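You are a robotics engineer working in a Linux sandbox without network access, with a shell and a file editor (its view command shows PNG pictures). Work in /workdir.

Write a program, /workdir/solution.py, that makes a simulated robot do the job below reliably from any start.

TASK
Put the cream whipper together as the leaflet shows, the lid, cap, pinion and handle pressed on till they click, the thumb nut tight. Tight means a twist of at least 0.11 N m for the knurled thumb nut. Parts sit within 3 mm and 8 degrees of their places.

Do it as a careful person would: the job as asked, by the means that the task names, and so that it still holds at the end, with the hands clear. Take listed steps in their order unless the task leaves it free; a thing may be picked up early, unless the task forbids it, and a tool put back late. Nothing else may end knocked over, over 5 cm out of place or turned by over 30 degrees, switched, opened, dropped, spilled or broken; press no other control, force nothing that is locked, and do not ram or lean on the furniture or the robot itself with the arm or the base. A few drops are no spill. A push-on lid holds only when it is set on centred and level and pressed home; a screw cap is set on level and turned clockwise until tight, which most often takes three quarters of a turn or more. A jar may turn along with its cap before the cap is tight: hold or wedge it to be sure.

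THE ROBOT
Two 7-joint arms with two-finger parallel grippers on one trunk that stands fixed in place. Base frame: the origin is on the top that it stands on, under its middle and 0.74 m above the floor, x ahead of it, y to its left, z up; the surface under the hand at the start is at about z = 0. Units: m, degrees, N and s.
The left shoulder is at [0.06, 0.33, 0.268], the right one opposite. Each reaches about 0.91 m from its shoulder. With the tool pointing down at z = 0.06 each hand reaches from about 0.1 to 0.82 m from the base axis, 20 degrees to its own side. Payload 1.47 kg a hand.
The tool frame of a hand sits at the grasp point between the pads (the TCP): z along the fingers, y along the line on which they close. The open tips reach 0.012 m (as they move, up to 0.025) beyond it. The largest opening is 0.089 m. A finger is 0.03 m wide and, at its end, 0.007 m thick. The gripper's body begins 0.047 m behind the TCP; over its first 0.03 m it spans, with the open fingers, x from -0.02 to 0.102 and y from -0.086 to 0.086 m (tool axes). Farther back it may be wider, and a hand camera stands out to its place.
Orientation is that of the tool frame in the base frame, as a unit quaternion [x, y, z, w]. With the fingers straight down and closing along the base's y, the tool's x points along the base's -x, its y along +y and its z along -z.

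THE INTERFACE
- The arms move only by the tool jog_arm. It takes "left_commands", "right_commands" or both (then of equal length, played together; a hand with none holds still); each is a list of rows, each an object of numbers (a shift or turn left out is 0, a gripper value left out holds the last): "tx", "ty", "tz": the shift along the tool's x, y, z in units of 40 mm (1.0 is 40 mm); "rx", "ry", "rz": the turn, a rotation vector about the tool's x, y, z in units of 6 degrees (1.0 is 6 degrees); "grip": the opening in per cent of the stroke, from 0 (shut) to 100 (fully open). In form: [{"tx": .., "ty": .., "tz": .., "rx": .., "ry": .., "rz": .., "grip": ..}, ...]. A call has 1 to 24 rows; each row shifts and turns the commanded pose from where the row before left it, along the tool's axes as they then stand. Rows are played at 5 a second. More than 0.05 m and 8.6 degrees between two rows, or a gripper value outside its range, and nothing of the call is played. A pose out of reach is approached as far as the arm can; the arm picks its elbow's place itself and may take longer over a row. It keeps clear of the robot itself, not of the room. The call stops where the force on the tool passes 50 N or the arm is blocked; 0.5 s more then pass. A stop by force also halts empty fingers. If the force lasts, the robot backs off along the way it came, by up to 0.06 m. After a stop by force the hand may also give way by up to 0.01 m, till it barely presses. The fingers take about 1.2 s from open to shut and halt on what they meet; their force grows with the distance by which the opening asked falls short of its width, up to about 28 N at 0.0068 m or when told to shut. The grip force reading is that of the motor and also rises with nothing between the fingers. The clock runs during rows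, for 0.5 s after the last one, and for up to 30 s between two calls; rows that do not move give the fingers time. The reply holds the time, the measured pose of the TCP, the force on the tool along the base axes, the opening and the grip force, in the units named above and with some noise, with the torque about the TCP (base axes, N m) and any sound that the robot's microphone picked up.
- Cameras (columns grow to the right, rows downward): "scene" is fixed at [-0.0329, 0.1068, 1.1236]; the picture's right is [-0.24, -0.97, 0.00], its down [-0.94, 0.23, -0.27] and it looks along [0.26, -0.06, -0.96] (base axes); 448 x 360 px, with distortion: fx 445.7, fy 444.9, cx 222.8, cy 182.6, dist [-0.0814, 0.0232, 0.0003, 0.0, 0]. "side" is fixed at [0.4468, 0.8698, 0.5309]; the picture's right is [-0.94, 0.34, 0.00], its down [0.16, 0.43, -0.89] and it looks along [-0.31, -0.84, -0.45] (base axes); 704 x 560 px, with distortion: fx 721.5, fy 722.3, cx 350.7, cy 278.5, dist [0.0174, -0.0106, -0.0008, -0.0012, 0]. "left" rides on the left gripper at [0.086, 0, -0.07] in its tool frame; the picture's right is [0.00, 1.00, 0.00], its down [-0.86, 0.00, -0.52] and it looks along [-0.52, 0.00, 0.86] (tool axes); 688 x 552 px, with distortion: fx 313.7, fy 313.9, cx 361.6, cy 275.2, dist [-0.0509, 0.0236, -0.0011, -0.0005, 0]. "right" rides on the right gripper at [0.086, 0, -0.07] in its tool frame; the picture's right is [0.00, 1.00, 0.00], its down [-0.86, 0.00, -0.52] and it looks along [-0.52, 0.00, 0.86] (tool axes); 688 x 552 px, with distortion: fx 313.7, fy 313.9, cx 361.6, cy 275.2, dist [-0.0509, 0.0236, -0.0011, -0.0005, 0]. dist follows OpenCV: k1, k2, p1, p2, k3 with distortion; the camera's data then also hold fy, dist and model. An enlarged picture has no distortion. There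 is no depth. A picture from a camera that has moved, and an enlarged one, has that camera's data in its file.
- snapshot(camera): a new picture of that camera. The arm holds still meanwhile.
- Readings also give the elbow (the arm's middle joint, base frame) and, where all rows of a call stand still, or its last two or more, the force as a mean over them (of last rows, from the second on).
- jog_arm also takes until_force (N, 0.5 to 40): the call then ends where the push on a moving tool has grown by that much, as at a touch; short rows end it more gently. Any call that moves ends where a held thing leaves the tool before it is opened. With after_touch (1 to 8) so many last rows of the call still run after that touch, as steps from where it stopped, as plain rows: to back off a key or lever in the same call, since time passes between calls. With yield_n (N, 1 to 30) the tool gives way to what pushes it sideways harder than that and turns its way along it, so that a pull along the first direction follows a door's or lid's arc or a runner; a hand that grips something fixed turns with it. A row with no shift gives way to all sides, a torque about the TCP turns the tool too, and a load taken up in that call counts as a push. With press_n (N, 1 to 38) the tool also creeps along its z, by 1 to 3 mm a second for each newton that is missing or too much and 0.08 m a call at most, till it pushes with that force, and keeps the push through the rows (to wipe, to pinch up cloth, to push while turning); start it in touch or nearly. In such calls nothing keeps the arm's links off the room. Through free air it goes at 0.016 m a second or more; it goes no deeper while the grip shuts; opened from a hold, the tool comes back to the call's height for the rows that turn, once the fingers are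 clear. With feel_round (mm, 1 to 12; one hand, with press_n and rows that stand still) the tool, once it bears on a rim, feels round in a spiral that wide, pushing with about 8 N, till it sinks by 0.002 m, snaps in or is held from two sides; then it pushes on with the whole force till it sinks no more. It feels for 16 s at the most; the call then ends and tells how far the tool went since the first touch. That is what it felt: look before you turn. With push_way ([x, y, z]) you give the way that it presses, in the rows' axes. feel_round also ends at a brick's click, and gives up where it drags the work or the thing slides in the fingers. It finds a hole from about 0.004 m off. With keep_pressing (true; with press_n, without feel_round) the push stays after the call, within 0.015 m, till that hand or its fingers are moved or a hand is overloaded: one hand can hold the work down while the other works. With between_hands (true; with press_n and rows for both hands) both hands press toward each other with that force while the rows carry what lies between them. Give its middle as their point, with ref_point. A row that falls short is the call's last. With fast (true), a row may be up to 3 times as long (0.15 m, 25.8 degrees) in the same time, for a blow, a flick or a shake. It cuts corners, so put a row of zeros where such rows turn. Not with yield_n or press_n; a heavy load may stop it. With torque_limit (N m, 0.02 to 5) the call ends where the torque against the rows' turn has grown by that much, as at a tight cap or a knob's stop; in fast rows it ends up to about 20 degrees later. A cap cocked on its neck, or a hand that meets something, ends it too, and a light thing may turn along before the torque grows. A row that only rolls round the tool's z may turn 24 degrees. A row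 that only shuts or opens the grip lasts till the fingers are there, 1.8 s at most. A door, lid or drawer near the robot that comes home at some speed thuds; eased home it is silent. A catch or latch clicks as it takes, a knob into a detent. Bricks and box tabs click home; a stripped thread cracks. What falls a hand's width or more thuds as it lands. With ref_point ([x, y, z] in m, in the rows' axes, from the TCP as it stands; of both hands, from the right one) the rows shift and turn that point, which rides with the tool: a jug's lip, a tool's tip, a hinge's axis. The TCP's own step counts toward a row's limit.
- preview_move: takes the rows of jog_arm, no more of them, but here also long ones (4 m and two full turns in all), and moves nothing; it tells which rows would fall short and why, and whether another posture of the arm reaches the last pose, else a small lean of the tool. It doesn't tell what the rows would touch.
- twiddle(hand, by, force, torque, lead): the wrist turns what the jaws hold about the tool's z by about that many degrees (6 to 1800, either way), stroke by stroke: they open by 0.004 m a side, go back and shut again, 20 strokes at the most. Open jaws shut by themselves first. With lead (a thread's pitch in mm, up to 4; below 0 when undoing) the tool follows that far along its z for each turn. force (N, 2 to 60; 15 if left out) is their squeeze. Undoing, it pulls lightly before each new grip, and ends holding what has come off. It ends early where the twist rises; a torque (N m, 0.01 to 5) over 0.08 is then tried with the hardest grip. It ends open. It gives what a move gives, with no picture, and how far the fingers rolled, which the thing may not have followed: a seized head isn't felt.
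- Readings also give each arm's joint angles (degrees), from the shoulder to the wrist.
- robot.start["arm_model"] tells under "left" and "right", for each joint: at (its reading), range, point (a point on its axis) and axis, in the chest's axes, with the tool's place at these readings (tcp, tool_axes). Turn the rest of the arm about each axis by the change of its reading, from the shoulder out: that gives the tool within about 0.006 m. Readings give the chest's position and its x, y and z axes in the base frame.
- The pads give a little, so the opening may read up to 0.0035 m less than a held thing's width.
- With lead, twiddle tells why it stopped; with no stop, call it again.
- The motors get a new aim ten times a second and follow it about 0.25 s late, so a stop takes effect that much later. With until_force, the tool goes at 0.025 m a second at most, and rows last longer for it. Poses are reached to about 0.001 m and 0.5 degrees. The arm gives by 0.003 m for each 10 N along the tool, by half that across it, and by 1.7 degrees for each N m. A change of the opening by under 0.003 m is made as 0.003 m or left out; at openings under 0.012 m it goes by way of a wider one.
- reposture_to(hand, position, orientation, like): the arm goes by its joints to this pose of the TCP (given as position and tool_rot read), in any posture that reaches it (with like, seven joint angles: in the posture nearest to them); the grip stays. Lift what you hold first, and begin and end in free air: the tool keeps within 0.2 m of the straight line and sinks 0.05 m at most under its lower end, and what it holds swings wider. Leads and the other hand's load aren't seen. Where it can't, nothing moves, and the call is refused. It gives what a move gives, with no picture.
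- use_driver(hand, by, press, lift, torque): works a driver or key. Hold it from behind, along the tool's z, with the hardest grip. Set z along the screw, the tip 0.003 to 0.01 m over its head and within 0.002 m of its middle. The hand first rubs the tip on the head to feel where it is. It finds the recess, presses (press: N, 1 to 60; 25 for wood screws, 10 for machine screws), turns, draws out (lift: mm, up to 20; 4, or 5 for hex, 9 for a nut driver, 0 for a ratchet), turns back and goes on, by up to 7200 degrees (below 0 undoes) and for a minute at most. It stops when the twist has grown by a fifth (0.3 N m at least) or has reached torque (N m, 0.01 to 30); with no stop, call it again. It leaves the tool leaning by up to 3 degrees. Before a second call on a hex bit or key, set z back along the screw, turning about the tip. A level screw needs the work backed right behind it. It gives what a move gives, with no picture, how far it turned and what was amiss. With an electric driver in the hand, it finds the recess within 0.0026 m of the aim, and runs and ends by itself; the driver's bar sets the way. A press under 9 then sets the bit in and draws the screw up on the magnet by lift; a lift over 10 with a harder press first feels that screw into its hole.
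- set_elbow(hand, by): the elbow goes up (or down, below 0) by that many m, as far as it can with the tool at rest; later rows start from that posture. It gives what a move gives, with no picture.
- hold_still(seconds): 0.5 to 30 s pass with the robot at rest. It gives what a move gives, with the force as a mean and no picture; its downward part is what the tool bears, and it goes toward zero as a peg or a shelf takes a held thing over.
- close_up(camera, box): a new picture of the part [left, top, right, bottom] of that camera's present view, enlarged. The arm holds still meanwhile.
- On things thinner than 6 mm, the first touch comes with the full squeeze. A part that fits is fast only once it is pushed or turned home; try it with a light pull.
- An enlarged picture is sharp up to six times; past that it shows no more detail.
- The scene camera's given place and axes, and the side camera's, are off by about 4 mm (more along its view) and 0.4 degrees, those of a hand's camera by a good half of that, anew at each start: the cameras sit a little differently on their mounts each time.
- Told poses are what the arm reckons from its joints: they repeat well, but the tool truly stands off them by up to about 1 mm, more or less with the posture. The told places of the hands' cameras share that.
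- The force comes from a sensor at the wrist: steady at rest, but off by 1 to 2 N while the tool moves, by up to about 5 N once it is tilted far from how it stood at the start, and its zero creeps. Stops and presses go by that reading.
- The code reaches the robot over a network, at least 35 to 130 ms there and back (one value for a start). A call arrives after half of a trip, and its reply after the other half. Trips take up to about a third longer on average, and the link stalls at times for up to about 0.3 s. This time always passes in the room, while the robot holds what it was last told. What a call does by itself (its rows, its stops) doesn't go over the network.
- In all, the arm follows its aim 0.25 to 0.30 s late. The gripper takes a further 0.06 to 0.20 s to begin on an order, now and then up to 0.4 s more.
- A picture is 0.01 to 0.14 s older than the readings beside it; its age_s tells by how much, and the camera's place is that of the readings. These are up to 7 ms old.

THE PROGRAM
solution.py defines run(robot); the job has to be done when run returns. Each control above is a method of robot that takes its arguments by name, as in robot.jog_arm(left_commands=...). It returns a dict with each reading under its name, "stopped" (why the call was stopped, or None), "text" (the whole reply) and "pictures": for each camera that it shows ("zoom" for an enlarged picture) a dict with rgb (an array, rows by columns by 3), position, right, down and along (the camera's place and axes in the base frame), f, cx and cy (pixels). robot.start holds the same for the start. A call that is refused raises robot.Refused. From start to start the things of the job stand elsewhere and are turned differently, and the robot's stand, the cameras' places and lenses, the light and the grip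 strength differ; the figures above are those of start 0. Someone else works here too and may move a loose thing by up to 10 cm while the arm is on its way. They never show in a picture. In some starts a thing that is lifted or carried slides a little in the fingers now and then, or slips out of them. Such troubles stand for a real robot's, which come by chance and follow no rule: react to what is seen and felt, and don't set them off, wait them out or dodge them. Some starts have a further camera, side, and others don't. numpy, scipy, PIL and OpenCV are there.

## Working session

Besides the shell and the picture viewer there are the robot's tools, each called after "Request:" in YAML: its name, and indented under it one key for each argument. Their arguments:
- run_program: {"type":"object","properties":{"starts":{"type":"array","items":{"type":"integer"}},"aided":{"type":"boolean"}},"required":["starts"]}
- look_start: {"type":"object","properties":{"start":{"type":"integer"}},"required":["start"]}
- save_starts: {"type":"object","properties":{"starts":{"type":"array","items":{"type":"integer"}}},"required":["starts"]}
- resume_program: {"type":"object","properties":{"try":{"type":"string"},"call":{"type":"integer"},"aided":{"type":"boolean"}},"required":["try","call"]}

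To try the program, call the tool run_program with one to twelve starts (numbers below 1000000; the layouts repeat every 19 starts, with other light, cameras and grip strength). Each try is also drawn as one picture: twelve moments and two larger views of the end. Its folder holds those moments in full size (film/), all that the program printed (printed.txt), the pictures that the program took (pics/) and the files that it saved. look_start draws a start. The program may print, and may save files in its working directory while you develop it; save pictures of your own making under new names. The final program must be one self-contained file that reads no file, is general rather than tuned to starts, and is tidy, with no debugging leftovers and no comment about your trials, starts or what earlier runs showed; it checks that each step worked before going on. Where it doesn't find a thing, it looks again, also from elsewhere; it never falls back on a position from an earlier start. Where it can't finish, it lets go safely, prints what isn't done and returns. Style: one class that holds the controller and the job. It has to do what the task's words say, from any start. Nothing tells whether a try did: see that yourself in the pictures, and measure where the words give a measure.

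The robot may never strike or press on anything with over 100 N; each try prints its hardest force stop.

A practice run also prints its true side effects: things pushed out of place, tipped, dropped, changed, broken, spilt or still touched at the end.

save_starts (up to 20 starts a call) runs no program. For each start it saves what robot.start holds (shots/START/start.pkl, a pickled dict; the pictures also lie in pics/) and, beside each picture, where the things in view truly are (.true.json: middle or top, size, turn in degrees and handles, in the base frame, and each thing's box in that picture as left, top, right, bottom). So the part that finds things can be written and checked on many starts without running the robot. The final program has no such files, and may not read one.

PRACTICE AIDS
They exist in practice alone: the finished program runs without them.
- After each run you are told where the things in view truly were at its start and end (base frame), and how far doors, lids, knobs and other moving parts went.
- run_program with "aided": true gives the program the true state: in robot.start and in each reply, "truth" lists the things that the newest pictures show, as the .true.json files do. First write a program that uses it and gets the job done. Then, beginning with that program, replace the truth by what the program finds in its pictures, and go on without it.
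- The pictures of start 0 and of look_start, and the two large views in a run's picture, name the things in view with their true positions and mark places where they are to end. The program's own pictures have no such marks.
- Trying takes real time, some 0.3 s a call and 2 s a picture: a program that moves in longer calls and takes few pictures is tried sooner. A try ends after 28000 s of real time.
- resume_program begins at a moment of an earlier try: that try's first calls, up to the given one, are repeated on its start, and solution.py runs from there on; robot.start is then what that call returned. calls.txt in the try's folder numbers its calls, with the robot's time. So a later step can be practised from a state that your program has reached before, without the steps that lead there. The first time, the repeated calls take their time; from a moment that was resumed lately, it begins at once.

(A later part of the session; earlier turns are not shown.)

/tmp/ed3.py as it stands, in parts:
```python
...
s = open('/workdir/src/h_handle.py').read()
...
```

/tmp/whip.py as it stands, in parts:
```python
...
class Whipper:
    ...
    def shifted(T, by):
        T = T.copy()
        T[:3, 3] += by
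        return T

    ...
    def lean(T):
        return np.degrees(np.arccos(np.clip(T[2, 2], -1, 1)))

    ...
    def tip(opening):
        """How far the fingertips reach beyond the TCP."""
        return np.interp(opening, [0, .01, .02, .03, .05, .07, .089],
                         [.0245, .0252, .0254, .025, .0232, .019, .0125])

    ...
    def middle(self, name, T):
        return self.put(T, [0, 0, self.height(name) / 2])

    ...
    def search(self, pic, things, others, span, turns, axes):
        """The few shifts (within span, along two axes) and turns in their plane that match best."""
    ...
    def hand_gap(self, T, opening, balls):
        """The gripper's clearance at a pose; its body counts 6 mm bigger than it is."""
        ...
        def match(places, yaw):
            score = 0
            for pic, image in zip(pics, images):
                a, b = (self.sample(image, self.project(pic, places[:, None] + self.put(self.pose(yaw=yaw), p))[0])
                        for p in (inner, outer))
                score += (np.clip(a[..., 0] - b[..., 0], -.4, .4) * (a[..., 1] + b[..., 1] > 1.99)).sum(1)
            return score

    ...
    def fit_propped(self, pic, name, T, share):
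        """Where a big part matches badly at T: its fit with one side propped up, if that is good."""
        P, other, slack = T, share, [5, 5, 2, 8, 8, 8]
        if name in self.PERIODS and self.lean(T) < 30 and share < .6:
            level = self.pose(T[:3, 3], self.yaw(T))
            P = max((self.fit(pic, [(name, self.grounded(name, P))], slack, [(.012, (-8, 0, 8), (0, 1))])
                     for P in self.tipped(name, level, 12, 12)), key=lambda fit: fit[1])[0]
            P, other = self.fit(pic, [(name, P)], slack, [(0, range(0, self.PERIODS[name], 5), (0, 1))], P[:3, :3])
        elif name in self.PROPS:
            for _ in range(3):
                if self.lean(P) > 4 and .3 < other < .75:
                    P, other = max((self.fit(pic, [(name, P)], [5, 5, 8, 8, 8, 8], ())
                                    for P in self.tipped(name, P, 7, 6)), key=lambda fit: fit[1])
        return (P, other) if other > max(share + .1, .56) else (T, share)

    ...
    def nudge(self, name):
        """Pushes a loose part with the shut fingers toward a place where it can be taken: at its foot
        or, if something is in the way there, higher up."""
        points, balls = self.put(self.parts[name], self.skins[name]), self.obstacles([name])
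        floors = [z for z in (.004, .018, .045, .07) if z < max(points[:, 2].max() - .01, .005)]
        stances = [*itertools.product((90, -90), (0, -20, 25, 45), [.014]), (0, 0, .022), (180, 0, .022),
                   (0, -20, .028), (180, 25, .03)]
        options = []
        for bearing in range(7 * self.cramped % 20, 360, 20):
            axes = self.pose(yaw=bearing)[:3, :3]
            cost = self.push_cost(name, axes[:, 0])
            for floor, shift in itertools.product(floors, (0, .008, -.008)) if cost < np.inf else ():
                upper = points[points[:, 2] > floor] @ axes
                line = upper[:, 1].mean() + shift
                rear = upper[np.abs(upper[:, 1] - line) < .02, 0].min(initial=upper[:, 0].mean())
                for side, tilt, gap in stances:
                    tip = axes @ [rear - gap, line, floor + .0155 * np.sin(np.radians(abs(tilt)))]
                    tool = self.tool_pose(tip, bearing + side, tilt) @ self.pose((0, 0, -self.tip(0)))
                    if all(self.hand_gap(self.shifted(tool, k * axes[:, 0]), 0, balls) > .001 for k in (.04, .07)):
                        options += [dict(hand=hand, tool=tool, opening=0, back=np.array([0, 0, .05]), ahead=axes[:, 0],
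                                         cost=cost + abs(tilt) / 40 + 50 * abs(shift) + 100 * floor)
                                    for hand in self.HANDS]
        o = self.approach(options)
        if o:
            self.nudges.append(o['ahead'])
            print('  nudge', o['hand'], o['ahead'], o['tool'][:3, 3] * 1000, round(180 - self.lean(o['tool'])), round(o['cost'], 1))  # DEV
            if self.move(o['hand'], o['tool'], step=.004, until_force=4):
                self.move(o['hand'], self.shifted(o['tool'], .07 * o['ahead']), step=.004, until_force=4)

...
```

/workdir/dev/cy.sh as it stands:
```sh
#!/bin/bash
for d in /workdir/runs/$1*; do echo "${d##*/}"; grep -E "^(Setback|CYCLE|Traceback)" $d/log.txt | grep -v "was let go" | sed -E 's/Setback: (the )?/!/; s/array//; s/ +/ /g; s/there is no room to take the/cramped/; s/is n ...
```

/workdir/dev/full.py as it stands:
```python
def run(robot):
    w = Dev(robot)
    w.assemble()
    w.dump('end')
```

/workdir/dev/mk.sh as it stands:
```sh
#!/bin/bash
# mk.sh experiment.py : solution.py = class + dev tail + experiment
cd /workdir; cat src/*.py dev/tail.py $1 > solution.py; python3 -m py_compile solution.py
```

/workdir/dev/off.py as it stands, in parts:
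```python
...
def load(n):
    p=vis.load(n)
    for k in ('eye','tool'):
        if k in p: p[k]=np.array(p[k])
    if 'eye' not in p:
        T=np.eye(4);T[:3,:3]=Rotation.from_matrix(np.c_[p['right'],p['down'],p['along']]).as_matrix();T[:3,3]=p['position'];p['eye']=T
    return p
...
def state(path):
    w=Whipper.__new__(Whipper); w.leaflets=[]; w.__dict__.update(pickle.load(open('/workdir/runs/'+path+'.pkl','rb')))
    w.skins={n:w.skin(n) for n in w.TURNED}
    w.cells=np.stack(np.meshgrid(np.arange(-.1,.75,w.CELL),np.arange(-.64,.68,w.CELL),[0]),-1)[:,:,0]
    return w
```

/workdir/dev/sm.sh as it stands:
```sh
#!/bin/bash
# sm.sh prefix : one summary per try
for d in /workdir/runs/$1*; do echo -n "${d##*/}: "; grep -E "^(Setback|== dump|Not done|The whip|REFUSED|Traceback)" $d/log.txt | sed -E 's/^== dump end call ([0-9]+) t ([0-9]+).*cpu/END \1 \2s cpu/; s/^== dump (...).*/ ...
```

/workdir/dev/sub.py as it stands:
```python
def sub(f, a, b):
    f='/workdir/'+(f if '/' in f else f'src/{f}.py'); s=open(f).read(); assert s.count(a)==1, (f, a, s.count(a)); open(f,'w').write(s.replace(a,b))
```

Request:
run_program:
  starts: [215,214,212,209]
  aided: true

```text
start 215: the program ran to its end; ended at 1394 s after 859 calls; force stops 0; side effects: none; picture: runs/043_start215/film.png
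truly, at the start (base frame, m): whipper jar middle [0.363, -0.069, 0.055], turned -165.0 degrees; wooden dasher middle [0.35, 0.146, 0.062], turned -98.0 degrees; rubber sealing ring middle [0.209, 0.47, 0.004], turned -44.0 degrees; black spacer middle [0.259, 0.196, 0.005], turned 165.0 degrees; crank wheel middle [0.223, -0.409, 0.012], turned 125.0 degrees; whipper lid middle [0.181, -0.011, 0.028], turned 162.0 degrees; strainer cap middle [0.222, -0.279, 0.009], turned -55.0 degrees; brass pinion middle [0.481, 0.351, 0.01], turned -159.0 degrees; knurled thumb nut middle [0.241, -0.164, 0.008], turned 168.0 degrees; crank handle middle [0.159, 0.114, 0.009], turned -168.0 degrees; whipper leaflet middle [0.58, -0.042, 0.133], turned -84.0 degrees
truly, at the end (base frame, m): whipper jar middle [0.363, -0.069, 0.055], turned -165.0 degrees; wooden dasher middle [0.3, 0.24, 0.062], turned 175.0 degrees; rubber sealing ring middle [0.34, 0.1, 0.004], turned 68.0 degrees; black spacer middle [0.24, -0.166, 0.021], turned -75.0 degrees; crank wheel middle [0.255, -0.262, 0.021], turned 142.0 degrees; whipper lid middle [0.193, -0.007, 0.028], turned 172.0 degrees; strainer cap middle [0.221, -0.279, 0.009], turned -55.0 degrees; brass pinion middle [0.481, 0.353, 0.01], turned 111.0 degrees; knurled thumb nut middle [0.24, -0.164, 0.008], turned 168.0 degrees; crank handle middle [0.159, 0.114, 0.009], turned -168.0 degrees; whipper leaflet middle [0.582, -0.042, 0.133], turned -84.0 degrees; cream pancheon middle [0.632, -0.46, 0.04], turned -90.0 degrees

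start 214: the program ran to its end; ended at 2008 s after 1079 calls; force stops 0; side effects: none; picture: runs/043_start214/film.png
truly, at the start (base frame, m): whipper jar middle [0.408, 0.106, 0.055], turned 89.0 degrees; wooden dasher middle [0.388, 0.244, 0.062], turned 53.0 degrees; rubber sealing ring middle [0.375, 0.424, 0.004], turned 66.0 degrees; black spacer middle [0.408, -0.014, 0.005], turned 130.0 degrees; crank wheel middle [0.182, -0.241, 0.012], turned 130.0 degrees; whipper lid middle [0.401, -0.248, 0.028], turned -133.0 degrees; strainer cap middle [0.388, -0.418, 0.009], turned -97.0 degrees; brass pinion middle [0.185, 0.062, 0.01], turned -144.0 degrees; knurled thumb nut middle [0.345, 0.0, 0.008], turned -128.0 degrees; crank handle middle [0.271, 0.083, 0.009], turned -29.0 degrees; whipper leaflet middle [0.663, 0.041, 0.133], turned -105.0 degrees
truly, at the end (base frame, m): whipper jar middle [0.408, 0.106, 0.055], turned 89.0 degrees; wooden dasher middle [0.281, 0.28, 0.062], turned 85.0 degrees; rubber sealing ring middle [0.218, -0.08, 0.004], turned -22.0 degrees; black spacer middle [0.376, 0.047, 0.005], turned -79.0 degrees; crank wheel middle [0.42, -0.059, 0.012], turned 120.0 degrees; whipper lid middle [0.401, -0.248, 0.028], turned -133.0 degrees; strainer cap middle [0.388, -0.418, 0.009], turned -97.0 degrees; brass pinion middle [0.218, 0.01, 0.01], turned 123.0 degrees; knurled thumb nut middle [0.329, -0.01, 0.01], turned -140.0 degrees; crank handle middle [0.287, 0.089, 0.009], turned 55.0 degrees; whipper leaflet middle [0.663, 0.041, 0.133], turned -105.0 degrees

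start 212: the program ran to its end; ended at 994 s after 617 calls; force stops 0; side effects: none; picture: runs/043_start212/film.png
truly, at the start (base frame, m): whipper jar middle [0.205, 0.067, 0.055], turned -144.0 degrees; wooden dasher middle [0.38, 0.193, 0.062], turned -57.0 degrees; rubber sealing ring middle [0.464, 0.404, 0.004], turned -83.0 degrees; black spacer middle [0.275, -0.053, 0.005], turned -165.0 degrees; crank wheel middle [0.483, -0.37, 0.012], turned 14.0 degrees; whipper lid middle [0.321, -0.21, 0.028], turned -6.0 degrees; strainer cap middle [0.338, -0.399, 0.009], turned 8.0 degrees; brass pinion middle [0.4, 0.017, 0.01], turned 72.0 degrees; knurled thumb nut middle [0.47, -0.056, 0.008], turned -47.0 degrees; crank handle middle [0.198, 0.238, 0.009], turned 117.0 degrees; whipper leaflet middle [0.663, -0.037, 0.133], turned -84.0 degrees
truly, at the end (base frame, m): whipper jar middle [0.208, 0.058, 0.055], turned -142.0 degrees; wooden dasher middle [0.379, 0.222, 0.062], turned 95.0 degrees; rubber sealing ring middle [0.302, -0.061, 0.004], turned -132.0 degrees; black spacer middle [0.181, -0.16, 0.005], turned -83.0 degrees; crank wheel middle [0.461, -0.38, 0.012], turned 0.0 degrees; whipper lid middle [0.321, -0.21, 0.028], turned -6.0 degrees; strainer cap middle [0.338, -0.399, 0.009], turned 8.0 degrees; brass pinion middle [0.4, 0.017, 0.01], turned 72.0 degrees; knurled thumb nut middle [0.47, -0.056, 0.008], turned -47.0 degrees; crank handle middle [0.195, 0.237, 0.009], turned -168.0 degrees; cream pancheon middle [0.682, -0.46, 0.04], turned -90.0 degrees; whipper leaflet middle [0.663, -0.037, 0.133], turned -84.0 degrees

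start 209: the program ran to its end; ended at 2140 s after 1177 calls; force stops 0; side effects: dairy bush on the floor; picture: runs/043_start209/film.png
truly, at the start (base frame, m): whipper jar middle [0.316, 0.116, 0.055], turned 81.0 degrees; wooden dasher middle [0.133, 0.176, 0.062], turned 81.0 degrees; rubber sealing ring middle [0.197, 0.333, 0.004], turned -69.0 degrees; black spacer middle [0.206, 0.087, 0.005], turned -172.0 degrees; crank wheel middle [0.168, -0.042, 0.012], turned -123.0 degrees; whipper lid middle [0.306, -0.137, 0.028], turned 20.0 degrees; strainer cap middle [0.307, -0.278, 0.009], turned -74.0 degrees; brass pinion middle [0.156, -0.169, 0.01], turned -133.0 degrees; knurled thumb nut middle [0.44, -0.376, 0.008], turned 3.0 degrees; crank handle middle [0.107, 0.043, 0.009], turned 142.0 degrees; whipper leaflet middle [0.563, -0.02, 0.133], turned -87.0 degrees; cream pancheon middle [0.582, -0.46, 0.04], turned -90.0 degrees
truly, at the end (base frame, m): whipper jar middle [0.316, 0.117, 0.055], turned 81.0 degrees; wooden dasher middle [0.26, 0.001, 0.062], turned -125.0 degrees; rubber sealing ring middle [0.401, 0.36, 0.004], turned -93.0 degrees; black spacer middle [0.648, -0.765, -0.73], turned 153.0 degrees; crank wheel middle [0.1, 0.035, 0.007], turned 179.0 degrees; whipper lid middle [0.306, -0.137, 0.028], turned 20.0 degrees; strainer cap middle [0.307, -0.278, 0.009], turned -74.0 degrees; brass pinion middle [0.156, -0.169, 0.01], turned -133.0 degrees; knurled thumb nut middle [0.44, -0.376, 0.008], turned 3.0 degrees; crank handle middle [0.006, -0.101, 0.009], turned -44.0 degrees; whipper leaflet middle [0.565, -0.02, 0.133], turned -87.0 degrees
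```

```bash
cd /workdir; dev/cy.sh 043
```

```text
043_start209
1 dasher on lid truly (([ 446., -160., 49.]), 79) OK after 3 call 189 ::  !cramped dasher. !dasher needs another grasp.
2 spacer on wheel truly (([184., -31., 12.]), 0) FAILED cramped spacer call 549 ::  8x!cramped spacer.
3 ring on wheel truly (([207., -94., 19.]), 15) OK after 1 call 586 :: 
4 dasher on lid truly (([381., -97., 65.]), 7) OK after 1 call 636 :: 
5 ring on lid truly (([338., -95., 14.]), 10) OK after 1 call 693 :: 
6 dasher on spacer truly (([434., -41., 29.]), 90) OK after 4 call 824 ::  2x!cramped dasher. !dasher needs another grasp.
7 ring on lid truly (([ 260., -155., 17.]), 14) OK after 1 call 875 :: 
8 wheel on jar truly (([100., 35., 7.]), 169) FAILED the wheel is not found call 1177 ::  8x!wheel is not found.
043_start212
1 dasher on wheel truly (([ 381., -429., 38.]), 90) OK after 1 call 162 :: 
2 spacer on nut truly (([482., -21., 5.]), 180) OK after 1 call 210 :: 
3 ring on jar truly (([160., 171., 4.]), 0) OK after 1 call 274 :: 
4 dasher on lid truly (([ 370., -124., 67.]), 16) OK after 1 call 327 :: 
5 spacer on nut truly (([493., -93., 5.]), 0) OK after 1 call 376 :: 
6 ring on spacer truly (([ 165., -144., 4.]), 0) OK after 1 call 430 :: 
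7 dasher on wheel truly (([ 430., -345., 65.]), 9) OK after 1 call 481 :: 
8 ring on nut truly (([477., -64., 4.]), 0) OK after 1 call 530 :: 
9 wheel on jar truly (([203., 152., 12.]), 0) OK after 1 call 609 :: 
043_start214
1 dasher on lid truly (([ 454., -318., 68.]), 22) OK after 2 call 184 ::  !dasher gone.
2 spacer on jar truly (([443., 184., 5.]), 0) OK after 1 call 234 :: 
3 ring on lid truly (([ 480., -216., 34.]), 32) OK after 1 call 283 :: 
4 dasher on lid truly (([ 588., -312., 29.]), 90) OK after 7 call 467 ::  5x!fingers do not get round the dasher. !right hand does not get to the dasher.
5 spacer on nut truly [] FAILED cramped spacer call 612 ::  8x!cramped spacer.
6 ring on pinion truly [] OK after 5 call 730 ::  3x!ring gone. !ring does not rest properly.
7 dasher on cap truly [] OK after 1 call 784 :: 
8 ring on pinion truly [] OK after 5 call 906 ::  3x!ring gone. !ring does not rest properly.
9 wheel on nut truly (([359., 9., 23.]), 20) OK after 5 call 1071 ::  3x!wheel gone. !wheel does not rest properly.
043_start215
1 dasher on handle truly (([119., 70., 62.]), 0) OK after 1 call 141 :: 
2 spacer on nut truly [] OK after 1 call 201 :: 
3 ring on pinion truly [] OK after 1 call 247 :: 
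4 dasher on wheel truly [] OK after 1 call 296 :: 
5 spacer on nut truly (([ 240., -166., 21.]), 180) FAILED the spacer is not found call 556 ::  8x!spacer is not found.
6 ring on lid truly (([109., -83., 12.]), 8) OK after 5 call 687 ::  3x!ring gone. !ring does not rest properly.
7 dasher on nut truly (([ 331., -165., 29.]), 90) OK after 1 call 762 :: 
8 ring on jar truly (([359., 6., 53.]), 65) OK after 1 call 837 :: 
9 wheel before FAILED the wheel slip call 859 :: 
```

```bash
cd /workdir; awk '/LETTING GO spacer on wheel/,/CYCLE 2/' runs/043_start209/log.txt | grep -E "Setback|nudge|TRUTH|->" | grep -v None | cut -c1-170 | head -50; grep "TRUTH spacer" runs/043_start209/log.txt | tail -5; echo; awk '/LETTING GO spacer on nut/,/CYCLE 5/' runs/043_start214/log.txt | grep -E "Setback|nudge|TRUTH|identify_spacer" | cut -c1-170 | head -40
```

```text
Setback: the spacer was let go.
  -> spacer 0.49
Setback: there is no room to take the spacer.
  -> spacer 0.48
Setback: there is no room to take the spacer.
  -> spacer 0.49
Setback: there is no room to take the spacer.
  -> spacer 0.51
Setback: there is no room to take the spacer.
  -> spacer 0.52
Setback: there is no room to take the spacer.
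  -> spacer 0.5
Setback: there is no room to take the spacer.
  -> spacer 0.49
Setback: there is no room to take the spacer.
  -> spacer 0.48
Setback: there is no room to take the spacer.
   TRUTH spacer [ 303. -589. -730.] -> [ 319. -597. -730.] tilt 90 call 903
   TRUTH spacer [ 319. -597. -730.] -> [ 452. -665. -730.] tilt 90 call 904
   TRUTH spacer [ 452. -665. -730.] -> [ 462. -670. -730.] tilt 90 call 905
   TRUTH spacer [ 462. -670. -730.] -> [ 576. -728. -730.] tilt 90 call 906
   TRUTH spacer [ 576. -728. -730.] -> [ 648. -765. -730.] tilt 90 call 907

Setback: the spacer was let go.
k193_identify_spacer s60 at [378.38  41.8   -0.05] lean 0.0 yaw 90.0
k194_identify_spacer s29 at [370.56  48.3    9.34] lean 90.0 yaw 60.9
Setback: there is no room to take the spacer.
k195_identify_spacer s67 at [378.48  41.96   0.26] lean 0.0 yaw 90.0
k196_identify_spacer s32 at [371.67  49.11   9.26] lean 90.0 yaw 54.7
  nudge left [-0.9   0.44  0.  ] [392.23  17.03  32.32] 20 -3.1
   TRUTH spacer [354.  13.  44.] -> [378.  42.   5.] tilt 180 call 516
Setback: there is no room to take the spacer.
k197_identify_spacer s61 at [377.43  42.34   0.1 ] lean 0.0 yaw 90.0
k198_identify_spacer s33 at [370.3   49.16   9.25] lean 90.0 yaw 57.9
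  nudge left [ 0.78 -0.63  0.  ] [348.88  44.37  32.32] 20 -2.9
Setback: there is no room to take the spacer.
k199_identify_spacer s65 at [379.22  41.23   0.38] lean 0.0 yaw 90.0
k200_identify_spacer s31 at [373.19  30.8    9.3 ] lean 90.0 yaw 114.1
  nudge left [-0.85  0.53  0.  ] [390.38  14.94  32.32] 20 -1.9
Setback: there is no room to take the spacer.
k201_identify_spacer s71 at [363.65  51.78   0.36] lean 0.0 yaw 90.0
k202_identify_spacer s35 at [365.17  46.21   9.33] lean 90.0 yaw 96.6
  nudge left [ 0.71 -0.71  0.  ] [335.52  56.75  32.32] 20 -1.7
   TRUTH spacer [380.  41.   5.] -> [368.  48.   5.] tilt 180 call 564
Setback: there is no room to take the spacer.
k203_identify_spacer s58 at [367.05  48.08   0.27] lean 0.0 yaw 90.0
k204_identify_spacer s31 at [360.35  38.87   9.2 ] lean 90.0 yaw 115.4
  nudge left [ 0.79 -0.62  0.  ] [338.47  49.62  32.32] 20 -0.1
Setback: there is no room to take the spacer.
k205_identify_spacer s63 at [376.22  41.33   0.17] lean 0.0 yaw 90.0
k206_identify_spacer s30 at [372.8   41.17   9.16] lean 90.0 yaw 97.8
  nudge left [-0.86  0.52  0.  ] [387.82  15.25  32.32] 20 -0.3
   TRUTH spacer [368.  48.   5.] -> [375.  42.   5.] tilt 180 call 596
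Setback: there is no room to take the spacer.
k207_identify_spacer s69 at [374.4   42.9    0.53] lean 0.0 yaw 90.0
k208_identify_spacer s32 at [376.12  37.66   9.25] lean 90.0 yaw 113.1
  nudge left [ 0.72 -0.69  0.  ] [346.17  47.38  32.32] 20 1.4
Setback: there is no room to take the spacer.
```

```bash
cd /workdir; grep -h -E "measure_(ring|wheel) s[0-5]" runs/043_start21[45]/log.txt | cut -c1-150; cat dev/t_nudge.py
```

```text
k222_measure_ring s37 at [217.79  68.45  10.08] lean 0.0 yaw 90.0
k224_measure_ring s37 at [218.01  67.8    8.  ] lean 0.0 yaw 90.0
k233_measure_ring s34 at [217.03  69.28   8.62] lean 0.0 yaw 90.0
k288_measure_ring s40 at [222.59  60.05   7.81] lean 0.0 yaw 90.0
k300_measure_ring s38 at [222.65  59.83   9.25] lean 0.0 yaw 90.0
k307_measure_ring s33 at [222.48  59.03   7.4 ] lean 0.0 yaw 90.0
k363_measure_wheel s34 at [352.08  14.09   6.81] lean 19.0 yaw 122.9 ERR [-3.24  4.38 -5.32] tilt 20
k365_measure_wheel s22 at [360.45   8.67  -0.02] lean 0.0 yaw 114.6 ERR [  1.45  -0.33 -11.52] tilt 20
k381_measure_wheel s28 at [353.93  13.11   6.84] lean 17.2 yaw 125.1 ERR [-1.66  4.03 -5.18] tilt 20
k490_measure_ring s45 at [110.96 -80.06   5.44] lean 0.0 yaw 90.0 ERR [ 1.96  2.94 -3.31] tilt 8
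k494_measure_ring s42 at [112.28 -79.79   7.08] lean 0.0 yaw 90.0 ERR [ 3.28  3.21 -1.67] tilt 8
k498_measure_ring s42 at [109.11 -83.16   7.13] lean 0.0 yaw 90.0 ERR [ 0.11 -0.16 -1.62] tilt 8
from off import *
import time
def go(path, name, w=None):
    w = w or state(path); w.nudges = []; w.cramped = 2
    got = []
    def approach(options, balls=None):
        print(path, name, 'options', len(options), end=' ')
        o = next(w.ranked(options, w.obstacles()), None)
        got.append(o); return None
    w.approach = approach
    t = time.time(); w.nudge(name); o = got[0]
    print('none' if not o else f"{o['hand']} ahead {o['ahead'][:2]} tip {w.put(o['tool'], [0, 0, .0245]) * 1000} tilt {180 - w.lean(o['tool']):.0f} cost {o['cost']:.1f}", f'{time.time() - t:.0f}s', 'part', w.middle(name, w.parts[name]) * 1000, flush=True)
go('041_start214/state_c2_2', 'ring'); go('041_start214/state_c2_1', 'ring')
go('041_start215/state_c8_2', 'wheel'); go('041_start215/state_c6_1', 'spacer'); go('041_start215/state_c1_1', 'dasher')
w = world(215); w.built = ['jar']
for head, place in ((-80, (.222, .022, 0)), (-30, (.2, .045, 0))):
    w.parts['dasher'] = w.pose(place, head) @ w.resting('dasher', (0, 0, 0), 90); go('215', 'dasher', w)
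w = world(16); w.built = ['jar']; go('16', 'pinion', w)
```

```bash
cd /workdir; cat > /tmp/ed.py <<'E'
from sub import sub
sub('f_look', '''                if self.lean(P) > 4 and .3 < other < .75:
''', '''                if .3 < other < .75:
''')
sub('h_handle', '''        floors = [z for z in (.004, .018, .045, .07) if z < max(points[:, 2].max() - .01, .005)]
''', '''        top = points[:, 2].max()
        floors = [z for z in (.002, .018, .045, .07) if z < max(top - .01, .005)]
''')
sub('h_handle', '''                    if all(self.hand_gap(self.shifted(tool, k * axes[:, 0]), 0, balls) > .001 for k in (.04, .07)):
''', '''                    if tip[2] < top - .0015 and all(self.hand_gap(self.shifted(tool, k * axes[:, 0]), 0, balls) > .001
                                                    for k in (.04, .07)):
''')
sub('h_handle', '''(0, -20, 25, 45), [.014])''', '''(0, -20, 20, 45), [.014])''')
E
. dev/env; python3 /tmp/ed.py
cat > dev/t_ring4.py <<'E'
from off import *
import re, time
from multiprocessing import Pool
w = state('043_start215/state_end'); w.held = None
def one(x):
    f, line = x
    p = load(f); name, T = p['things'][0]; T = np.array(T); w.parts = {n: np.array(P) for n, P in p['others']}
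    t = time.time(); P, s = w.fit_propped(p, name, T, p['share'])
    m = re.search(r'ERR \[(.*?)\] tilt (\d+)', line)
    err = np.array(m[1].split(), float) + (w.middle(name, P) - w.middle(name, T)) * 1000 if m else ''
    return f"{f[14:-4]} {p['share']:.2f}->{s:.2f} lean {w.lean(P):.0f} at {w.middle(name, P) * 1000} true {m and m[2]} err {err} {time.time() - t:.0f}s"
jobs = []
for d in sorted(glob.glob('/workdir/runs/04[23]*')) + sorted(glob.glob('/workdir/runs/03[01]*')):
    for line in open(d + '/log.txt'):
        m = re.match(r'(k\d+_measure_(ring)) s(\d+) .*lean ([\d.]+)', line)
        if m and int(m[3]) < 75: jobs.append((f'{d}/{m[1]}.png', line))
cv2.setNumThreads(1)
print('\n'.join(Pool(2).map(one, jobs, 1)))
E
python3 dev/t_ring4.py; echo "go('043_start214/state_c5_2', 'spacer')" >> dev/t_nudge.py; python3 dev/t_nudge.py
```

```text
042_start212/k1124_measure_ring 0.53->0.87 lean 11 at [ 359.36 -191.26   14.79] true 11 err [ 0.36 -1.27 -0.22] 0s
042_start212/k1142_measure_ring 0.32->0.32 lean 0 at [ 488.88 -416.43    3.24] true 13 err [ -1.12  -6.43 -13.76] 1s
042_start214/k184_measure_ring 0.66->0.94 lean 5 at [315.82  20.93   8.59] true 5 err [-0.18 -0.08 -0.41] 1s
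042_start214/k223_measure_ring 0.15->0.15 lean 39 at [ 373.53 -138.28   38.88] true 31 err [-5.47  1.72  5.88] 0s
042_start214/k256_measure_ring 0.20->0.20 lean 40 at [ 376.36 -143.43   40.65] true 31 err [-2.64 -3.43  7.65] 0s
042_start214/k291_measure_ring 0.44->0.44 lean 34 at [ 377.2  -139.65   34.94] true 31 err [-1.8   0.35  1.94] 1s
042_start214/k341_measure_ring 0.52->0.79 lean 32 at [367.71 -65.52  32.39] true 32 err [-0.29  1.49 -0.61] 1s
042_start214/k364_measure_ring 0.59->0.79 lean 32 at [367.36 -65.27  32.08] true 32 err [-0.65  1.73 -0.93] 1s
042_start215/k201_measure_ring 0.39->0.39 lean 25 at [169.27  -5.9   26.14] true 25 err [ -3.73   1.1  -13.86] 1s
043_start214/k222_measure_ring 0.37->0.93 lean 11 at [217.87  67.57  13.77] true None err  0s
043_start214/k224_measure_ring 0.37->0.93 lean 11 at [217.89  67.19  13.87] true None err  0s
043_start214/k233_measure_ring 0.34->0.83 lean 11 at [217.43  69.26  13.55] true None err  0s
043_start214/k288_measure_ring 0.40->0.93 lean 11 at [222.72  59.15  14.46] true None err  0s
043_start214/k300_measure_ring 0.38->0.93 lean 11 at [222.55  59.82  14.35] true None err  0s
043_start214/k307_measure_ring 0.33->0.57 lean 13 at [222.63  59.47  12.21] true None err  1s
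043_start215/k490_measure_ring 0.45->0.45 lean 0 at [110.96 -80.06   8.69] true 8 err [ 1.96  2.94 -3.31] 1s
043_start215/k494_measure_ring 0.42->0.42 lean 0 at [112.28 -79.79  10.33] true 8 err [ 3.28  3.21 -1.67] 1s
043_start215/k498_measure_ring 0.42->0.83 lean 8 at [109.18 -83.2   11.56] true 8 err [ 0.18 -0.2  -0.44] 0s
043_start215/k512_measure_ring 0.65->0.65 lean 0 at [168.95 -57.88   3.46] true 10 err [  1.95  -0.88 -10.54] 1s
041_start214/state_c2_2 ring options 926 right ahead [0.28 0.96] tip [312.5   96.97  45.  ] tilt 0 cost 0.4 18s part [353.45 153.    48.35]
041_start214/state_c2_1 ring options 562 right ahead [-0.07  1.  ] tip [335.85  77.07  28.96] tilt 45 cost -1.0 14s part [352.5  149.6   39.48]
041_start215/state_c8_2 wheel options 116 left ahead [-0.41  0.91] tip [ 292.06 -207.77    2.  ] tilt 0 cost -5.4 5s part [ 281.25 -159.39   11.5 ]
041_start215/state_c6_1 spacer options 76 right ahead [0.83 0.56] tip [105.6   25.39   7.3 ] tilt 20 cost -4.7 5s part [142.    40.29   9.3 ]
041_start215/state_c1_1 dasher options 1880 left ahead [0.28 0.96] tip [166.52 -59.43  45.  ] tilt 0 cost 1.3 16s part [182.14  -4.92  61.54]
215 dasher options 776 right ahead [0.97 0.24] tip [171.59  10.63  45.  ] tilt 0 cost -2.8 8s part [227.61  -9.84  28.64]
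215 dasher options 1222 right ahead [ 0.99 -0.1 ] tip [139.55  46.63  18.  ] tilt 0 cost -4.6 7s part [228.    28.83  28.64]
16 pinion options 448 right ahead [0.59 0.81] tip [158.51 122.48   7.3 ] tilt 20 cost -7.2 6s part [184. 157.  10.]
043_start214/state_c5_2 spacer options 8 left ahead [-0.9   0.44] tip [395.9   24.57   7.3 ] tilt 20 cost -3.2 7s part [378.48  41.96   4.5 ]
```

```bash
cd /workdir; dev/mk.sh dev/full.py; rm -rf dev/src_044; cp -r src dev/src_044
```

```text
(no output)
```

Request:
run_program:
  starts: [300,301,302,303,304,305,306,307,308,309]
  aided: true

```text
start 300: the program ran to its end; ended at 954 s after 484 calls; force stops 0; side effects: none; picture: runs/044_start300/film.png
truly, at the start (base frame, m): whipper jar middle [0.363, -0.058, 0.055], turned 164.0 degrees; wooden dasher middle [0.089, 0.127, 0.062], turned -136.0 degrees; rubber sealing ring middle [0.363, 0.339, 0.004], turned 57.0 degrees; black spacer middle [0.309, -0.371, 0.005], turned -11.0 degrees; crank wheel middle [0.193, -0.241, 0.012], turned -129.0 degrees; whipper lid middle [0.348, -0.24, 0.028], turned -94.0 degrees; strainer cap middle [0.237, -0.089, 0.009], turned 155.0 degrees; brass pinion middle [0.233, -0.026, 0.01], turned 109.0 degrees; knurled thumb nut middle [0.252, 0.084, 0.008], turned -18.0 degrees; crank handle middle [0.19, 0.077, 0.009], turned -63.0 degrees; whipper leaflet middle [0.621, -0.019, 0.133], turned -87.0 degrees
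truly, at the end (base frame, m): whipper jar middle [0.363, -0.06, 0.055], turned 161.0 degrees; wooden dasher middle [0.363, -0.06, 0.071], turned -56.0 degrees; rubber sealing ring middle [0.364, -0.061, 0.098], turned 115.0 degrees; black spacer middle [0.362, -0.106, 0.121], turned -133.0 degrees; crank wheel middle [0.362, -0.106, 0.137], turned -91.0 degrees; whipper lid middle [0.363, -0.06, 0.13], turned -92.0 degrees; strainer cap middle [0.328, -0.047, 0.125], turned 112.0 degrees; brass pinion middle [0.363, -0.06, 0.131], turned 77.0 degrees; knurled thumb nut middle [0.362, -0.106, 0.151], turned -96.0 degrees; crank handle middle [0.362, -0.133, 0.158], turned -99.0 degrees

start 301: the program ran to its end; ended at 2072 s after 868 calls; force stops 0; side effects: none; picture: runs/044_start301/film.png
truly, at the start (base frame, m): whipper jar middle [0.135, 0.048, 0.055], turned -18.0 degrees; wooden dasher middle [0.45, 0.206, 0.062], turned -40.0 degrees; rubber sealing ring middle [0.377, 0.48, 0.004], turned -129.0 degrees; black spacer middle [0.397, -0.046, 0.005], turned 88.0 degrees; crank wheel middle [0.118, -0.161, 0.012], turned 44.0 degrees; whipper lid middle [0.393, -0.201, 0.028], turned -155.0 degrees; strainer cap middle [0.299, -0.063, 0.009], turned -174.0 degrees; brass pinion middle [0.184, 0.157, 0.01], turned -87.0 degrees; knurled thumb nut middle [0.358, -0.343, 0.008], turned 11.0 degrees; crank handle middle [0.273, 0.045, 0.009], turned -17.0 degrees; whipper leaflet middle [0.687, 0.098, 0.133], turned -82.0 degrees
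truly, at the end (base frame, m): whipper jar middle [0.135, 0.048, 0.055], turned -18.0 degrees; wooden dasher middle [0.135, 0.047, 0.071], turned -4.0 degrees; rubber sealing ring middle [0.135, 0.047, 0.098], turned 69.0 degrees; black spacer middle [0.151, 0.091, 0.121], turned 88.0 degrees; crank wheel middle [0.359, -0.16, 0.012], turned 30.0 degrees; whipper lid middle [0.135, 0.048, 0.13], turned 70.0 degrees; strainer cap middle [0.165, 0.024, 0.125], turned 46.0 degrees; brass pinion middle [0.135, 0.047, 0.131], turned 12.0 degrees; knurled thumb nut middle [0.358, -0.343, 0.008], turned 11.0 degrees; crank handle middle [0.273, 0.045, 0.009], turned -17.0 degrees

start 302: the program ran to its end; ended at 959 s after 527 calls; force stops 0; side effects: none; picture: runs/044_start302/film.png
truly, at the start (base frame, m): whipper jar middle [0.212, 0.094, 0.055], turned -136.0 degrees; wooden dasher middle [0.382, 0.166, 0.062], turned 153.0 degrees; rubber sealing ring middle [0.35, 0.448, 0.004], turned -148.0 degrees; black spacer middle [0.3, -0.327, 0.005], turned -80.0 degrees; crank wheel middle [0.433, -0.404, 0.012], turned 104.0 degrees; whipper lid middle [0.304, -0.137, 0.028], turned -128.0 degrees; strainer cap middle [0.241, -0.424, 0.009], turned -45.0 degrees; brass pinion middle [0.37, 0.281, 0.01], turned 55.0 degrees; knurled thumb nut middle [0.085, -0.036, 0.008], turned -149.0 degrees; crank handle middle [0.224, 0.274, 0.009], turned 43.0 degrees; whipper leaflet middle [0.584, -0.009, 0.133], turned -90.0 degrees
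truly, at the end (base frame, m): whipper jar middle [0.217, 0.095, 0.055], turned -141.0 degrees; wooden dasher middle [0.217, 0.095, 0.071], turned 114.0 degrees; rubber sealing ring middle [0.217, 0.095, 0.098], turned 166.0 degrees; black spacer middle [0.254, 0.068, 0.121], turned -46.0 degrees; crank wheel middle [0.254, 0.068, 0.137], turned -40.0 degrees; whipper lid middle [0.217, 0.095, 0.13], turned -36.0 degrees; strainer cap middle [0.186, 0.073, 0.125], turned 50.0 degrees; brass pinion middle [0.217, 0.095, 0.131], turned 168.0 degrees; knurled thumb nut middle [0.254, 0.068, 0.151], turned -46.0 degrees; crank handle middle [0.275, 0.051, 0.158], turned 44.0 degrees

start 303: the program ran to its end; ended at 1011 s after 541 calls; force stops 0; side effects: none; picture: runs/044_start303/film.png
truly, at the start (base frame, m): whipper jar middle [0.313, 0.062, 0.055], turned -1.0 degrees; wooden dasher middle [0.241, 0.198, 0.062], turned -131.0 degrees; rubber sealing ring middle [0.324, 0.412, 0.004], turned -159.0 degrees; black spacer middle [0.482, 0.214, 0.005], turned -125.0 degrees; crank wheel middle [0.18, -0.289, 0.012], turned -180.0 degrees; whipper lid middle [0.455, -0.05, 0.028], turned 8.0 degrees; strainer cap middle [0.473, 0.081, 0.009], turned -89.0 degrees; brass pinion middle [0.104, 0.183, 0.01], turned -11.0 degrees; knurled thumb nut middle [0.155, -0.045, 0.008], turned 153.0 degrees; crank handle middle [0.243, 0.535, 0.009], turned 130.0 degrees; whipper leaflet middle [0.642, 0.225, 0.133], turned -91.0 degrees
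truly, at the end (base frame, m): whipper jar middle [0.315, 0.066, 0.055], turned -6.0 degrees; wooden dasher middle [0.315, 0.066, 0.071], turned 87.0 degrees; rubber sealing ring middle [0.315, 0.066, 0.098], turned -83.0 degrees; black spacer middle [0.359, 0.053, 0.121], turned -10.0 degrees; crank wheel middle [0.359, 0.053, 0.137], turned -18.0 degrees; whipper lid middle [0.315, 0.066, 0.13], turned -16.0 degrees; strainer cap middle [0.294, 0.034, 0.125], turned 116.0 degrees; brass pinion middle [0.315, 0.066, 0.131], turned -9.0 degrees; knurled thumb nut middle [0.36, 0.053, 0.151], turned 118.0 degrees; crank handle middle [0.385, 0.045, 0.158], turned -40.0 degrees

start 304: the program ran to its end; ended at 1078 s after 548 calls; force stops 0; side effects: none; picture: runs/044_start304/film.png
truly, at the start (base frame, m): whipper jar middle [0.316, 0.116, 0.055], turned 81.0 degrees; wooden dasher middle [0.133, 0.176, 0.062], turned 81.0 degrees; rubber sealing ring middle [0.197, 0.333, 0.004], turned -69.0 degrees; black spacer middle [0.206, 0.087, 0.005], turned -172.0 degrees; crank wheel middle [0.168, -0.042, 0.012], turned -123.0 degrees; whipper lid middle [0.306, -0.137, 0.028], turned 20.0 degrees; strainer cap middle [0.307, -0.278, 0.009], turned -74.0 degrees; brass pinion middle [0.156, -0.169, 0.01], turned -133.0 degrees; knurled thumb nut middle [0.44, -0.376, 0.008], turned 3.0 degrees; crank handle middle [0.107, 0.043, 0.009], turned 142.0 degrees; whipper leaflet middle [0.563, -0.02, 0.133], turned -87.0 degrees
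truly, at the end (base frame, m): whipper jar middle [0.314, 0.11, 0.055], turned 81.0 degrees; wooden dasher middle [0.314, 0.11, 0.071], turned 94.0 degrees; rubber sealing ring middle [0.315, 0.109, 0.098], turned -49.0 degrees; black spacer middle [0.285, 0.075, 0.121], turned 88.0 degrees; crank wheel middle [0.285, 0.075, 0.137], turned -129.0 degrees; whipper lid middle [0.314, 0.11, 0.13], turned -130.0 degrees; strainer cap middle [0.294, 0.142, 0.125], turned 127.0 degrees; brass pinion middle [0.314, 0.11, 0.131], turned 163.0 degrees; knurled thumb nut middle [0.284, 0.074, 0.151], turned -91.0 degrees; crank handle middle [0.267, 0.054, 0.158], turned 81.0 degrees

start 305: the program ran to its end; ended at 1073 s after 573 calls; force stops 0; side effects: none; picture: runs/044_start305/film.png
truly, at the start (base frame, m): whipper jar middle [0.296, 0.096, 0.055], turned 125.0 degrees; wooden dasher middle [0.221, 0.271, 0.062], turned -87.0 degrees; rubber sealing ring middle [0.271, 0.428, 0.004], turned 175.0 degrees; black spacer middle [0.154, 0.082, 0.005], turned 160.0 degrees; crank wheel middle [0.123, -0.014, 0.012], turned -84.0 degrees; whipper lid middle [0.308, -0.087, 0.028], turned -165.0 degrees; strainer cap middle [0.458, -0.111, 0.009], turned -171.0 degrees; brass pinion middle [0.348, 0.24, 0.01], turned -156.0 degrees; knurled thumb nut middle [0.454, 0.009, 0.008], turned 91.0 degrees; crank handle middle [0.083, 0.101, 0.009], turned 124.0 degrees; whipper leaflet middle [0.608, 0.083, 0.133], turned -93.0 degrees
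truly, at the end (base frame, m): whipper jar middle [0.289, 0.095, 0.055], turned 116.0 degrees; wooden dasher middle [0.29, 0.095, 0.071], turned -117.0 degrees; rubber sealing ring middle [0.289, 0.095, 0.098], turned 108.0 degrees; black spacer middle [0.281, 0.139, 0.121], turned 129.0 degrees; crank wheel middle [0.281, 0.139, 0.137], turned 97.0 degrees; whipper lid middle [0.289, 0.095, 0.13], turned 100.0 degrees; strainer cap middle [0.327, 0.089, 0.125], turned 40.0 degrees; brass pinion middle [0.29, 0.095, 0.131], turned 66.0 degrees; knurled thumb nut middle [0.281, 0.14, 0.151], turned -170.0 degrees; crank handle middle [0.278, 0.166, 0.158], turned -140.0 degrees

start 306: the program ran to its end; ended at 1812 s after 1120 calls; force stops 1, the hardest at 61 N; side effects: none; picture: runs/044_start306/film.png
truly, at the start (base frame, m): whipper jar middle [0.033, 0.16, 0.055], turned 58.0 degrees; wooden dasher middle [0.223, 0.346, 0.062], turned 103.0 degrees; rubber sealing ring middle [0.27, 0.519, 0.004], turned 100.0 degrees; black spacer middle [0.339, 0.03, 0.005], turned -170.0 degrees; crank wheel middle [0.195, -0.239, 0.012], turned 166.0 degrees; whipper lid middle [0.292, 0.125, 0.028], turned -6.0 degrees; strainer cap middle [0.118, -0.074, 0.009], turned 126.0 degrees; brass pinion middle [0.086, 0.427, 0.01], turned 97.0 degrees; knurled thumb nut middle [0.168, 0.151, 0.008], turned 111.0 degrees; crank handle middle [0.204, 0.229, 0.009], turned -177.0 degrees; whipper leaflet middle [0.512, 0.164, 0.133], turned -91.0 degrees
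truly, at the end (base frame, m): whipper jar middle [0.032, 0.16, 0.055], turned 58.0 degrees; wooden dasher middle [0.032, 0.16, 0.071], turned 10.0 degrees; rubber sealing ring middle [0.027, 0.165, 0.108], turned -33.0 degrees; black spacer middle [0.339, 0.03, 0.005], turned -170.0 degrees; crank wheel middle [0.195, -0.239, 0.012], turned 166.0 degrees; whipper lid middle [0.292, 0.125, 0.028], turned -6.0 degrees; strainer cap middle [0.118, -0.074, 0.009], turned 126.0 degrees; brass pinion middle [0.086, 0.427, 0.01], turned 97.0 degrees; knurled thumb nut middle [0.168, 0.151, 0.008], turned 111.0 degrees; crank handle middle [0.204, 0.229, 0.009], turned -177.0 degrees

start 307: the program ran to its end; ended at 1003 s after 516 calls; force stops 0; side effects: none; picture: runs/044_start307/film.png
truly, at the start (base frame, m): whipper jar middle [0.205, 0.066, 0.055], turned -144.0 degrees; wooden dasher middle [0.38, 0.193, 0.062], turned -57.0 degrees; rubber sealing ring middle [0.464, 0.404, 0.004], turned -83.0 degrees; black spacer middle [0.275, -0.053, 0.005], turned -165.0 degrees; crank wheel middle [0.483, -0.37, 0.012], turned 14.0 degrees; whipper lid middle [0.321, -0.21, 0.028], turned -6.0 degrees; strainer cap middle [0.338, -0.399, 0.009], turned 8.0 degrees; brass pinion middle [0.4, 0.017, 0.01], turned 72.0 degrees; knurled thumb nut middle [0.47, -0.056, 0.008], turned -47.0 degrees; crank handle middle [0.198, 0.238, 0.009], turned 117.0 degrees; whipper leaflet middle [0.663, -0.038, 0.133], turned -84.0 degrees
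truly, at the end (base frame, m): whipper jar middle [0.209, 0.069, 0.055], turned -150.0 degrees; wooden dasher middle [0.209, 0.069, 0.071], turned -104.0 degrees; rubber sealing ring middle [0.209, 0.069, 0.098], turned -108.0 degrees; black spacer middle [0.253, 0.057, 0.121], turned 88.0 degrees; crank wheel middle [0.253, 0.056, 0.137], turned -16.0 degrees; whipper lid middle [0.209, 0.069, 0.13], turned -16.0 degrees; strainer cap middle [0.188, 0.037, 0.125], turned 80.0 degrees; brass pinion middle [0.209, 0.069, 0.131], turned 170.0 degrees; knurled thumb nut middle [0.253, 0.056, 0.151], turned -144.0 degrees; crank handle middle [0.279, 0.049, 0.158], turned 119.0 degrees

start 308: the program ran to its end; ended at 1025 s after 548 calls; force stops 0; side effects: none; picture: runs/044_start308/film.png
truly, at the start (base frame, m): whipper jar middle [0.386, 0.112, 0.055], turned 115.0 degrees; wooden dasher middle [0.344, 0.308, 0.062], turned -82.0 degrees; rubber sealing ring middle [0.377, 0.481, 0.004], turned 126.0 degrees; black spacer middle [0.214, 0.029, 0.005], turned 105.0 degrees; crank wheel middle [0.279, -0.278, 0.012], turned 28.0 degrees; whipper lid middle [0.38, -0.156, 0.028], turned -3.0 degrees; strainer cap middle [0.394, -0.005, 0.009], turned 122.0 degrees; brass pinion middle [0.149, 0.069, 0.01], turned -133.0 degrees; knurled thumb nut middle [0.202, -0.034, 0.008], turned 1.0 degrees; crank handle middle [0.265, 0.154, 0.009], turned 133.0 degrees; whipper leaflet middle [0.631, 0.18, 0.133], turned -97.0 degrees
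truly, at the end (base frame, m): whipper jar middle [0.382, 0.11, 0.055], turned 112.0 degrees; wooden dasher middle [0.382, 0.11, 0.071], turned -152.0 degrees; rubber sealing ring middle [0.381, 0.109, 0.098], turned 25.0 degrees; black spacer middle [0.364, 0.068, 0.121], turned -37.0 degrees; crank wheel middle [0.364, 0.068, 0.137], turned -112.0 degrees; whipper lid middle [0.382, 0.11, 0.13], turned -113.0 degrees; strainer cap middle [0.353, 0.135, 0.125], turned -158.0 degrees; brass pinion middle [0.382, 0.11, 0.131], turned 176.0 degrees; knurled thumb nut middle [0.364, 0.068, 0.151], turned -69.0 degrees; crank handle middle [0.354, 0.043, 0.158], turned 132.0 degrees

start 309: the program ran to its end; ended at 1057 s after 562 calls; force stops 0; side effects: none; picture: runs/044_start309/film.png
truly, at the start (base frame, m): whipper jar middle [0.408, 0.105, 0.055], turned 89.0 degrees; wooden dasher middle [0.388, 0.243, 0.062], turned 53.0 degrees; rubber sealing ring middle [0.376, 0.424, 0.004], turned 66.0 degrees; black spacer middle [0.408, -0.014, 0.005], turned 130.0 degrees; crank wheel middle [0.182, -0.241, 0.012], turned 130.0 degrees; whipper lid middle [0.401, -0.249, 0.028], turned -133.0 degrees; strainer cap middle [0.388, -0.418, 0.009], turned -97.0 degrees; brass pinion middle [0.185, 0.062, 0.01], turned -144.0 degrees; knurled thumb nut middle [0.345, 0.0, 0.008], turned -128.0 degrees; crank handle middle [0.271, 0.083, 0.009], turned -29.0 degrees; whipper leaflet middle [0.663, 0.041, 0.133], turned -105.0 degrees
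truly, at the end (base frame, m): whipper jar middle [0.406, 0.109, 0.055], turned 89.0 degrees; wooden dasher middle [0.406, 0.109, 0.071], turned 51.0 degrees; rubber sealing ring middle [0.407, 0.109, 0.098], turned 148.0 degrees; black spacer middle [0.406, 0.155, 0.121], turned 90.0 degrees; crank wheel middle [0.406, 0.154, 0.137], turned 94.0 degrees; whipper lid middle [0.406, 0.109, 0.13], turned 91.0 degrees; strainer cap middle [0.442, 0.097, 0.125], turned 164.0 degrees; brass pinion middle [0.406, 0.109, 0.131], turned 159.0 degrees; knurled thumb nut middle [0.406, 0.155, 0.151], turned -124.0 degrees; crank handle middle [0.404, 0.181, 0.158], turned -79.0 degrees
```

```bash
cd /workdir; dev/sm.sh 044 900; grep -c leant runs/044*/log.txt
```

```text
044_start300: das rin lid cap pin spa whe nut han The whipper is put together. END 484 953s cpu 194 
044_start301: das rin lid cap pin 2xSetback: there is no room to take the pinion. spa whe !jar is not where it was. REF !jar is not found. REF !jar is not found. REF !jar is not found. REF !jar is not found. REF !jar is not found. REF !jar is not found. REF !jar is not found. REF !jar is not found. REF !jar is not found. REF !jar is not found. REF !jar is not found. REF !jar is not found. REF !jar is not found. REF !jar is not found. REF !jar is not found. REF !jar is not found. REF !jar is not found. REF !jar is not found. REF !jar is not found. Not done: wheel, nut, handle. END 868 2071s cpu 896 
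044_start302: das rin lid cap pin spa whe nut han The whipper is put together. END 527 959s cpu 188 
044_start303: das rin lid cap !cap has slipped out of the fingers. pin spa whe !wheel has slipped out of the fingers. nut han The whipper is put together. END 541 1011s cpu 167 
044_start304: das rin lid cap !cap does not go on. pin spa whe nut han !handle has slipped out of the fingers. The whipper is put together. END 548 1078s cpu 211 
044_start305: das rin lid cap !cap does not go on. pin spa whe nut han 2xSetback: there is no room to take the handle. The whipper is put together. END 573 1073s cpu 176 
044_start306: das rin !ring has slipped out of the fingers. 2xREF 19x!ring is not found. Not done: ring, lid, cap, pinion, spacer, wheel, nut, handle. END 1120 1812s cpu 619 
044_start307: das rin lid !lid is not where it was. cap pin spa whe nut han The whipper is put together. END 516 1002s cpu 170 
044_start308: das rin lid !lid has slipped out of the fingers. cap pin spa whe nut han The whipper is put together. END 548 1024s cpu 191 
044_start309: das rin !ring has slipped out of the fingers. !fingers missed the ring. lid cap pin spa whe !wheel lies badly. nut han The whipper is put together. END 562 1056s cpu 177 
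runs/044_start300/log.txt:0
runs/044_start301/log.txt:0
runs/044_start302/log.txt:0
runs/044_start303/log.txt:0
runs/044_start304/log.txt:0
runs/044_start305/log.txt:0
runs/044_start306/log.txt:0
runs/044_start307/log.txt:0
runs/044_start308/log.txt:0
runs/044_start309/log.txt:0
```

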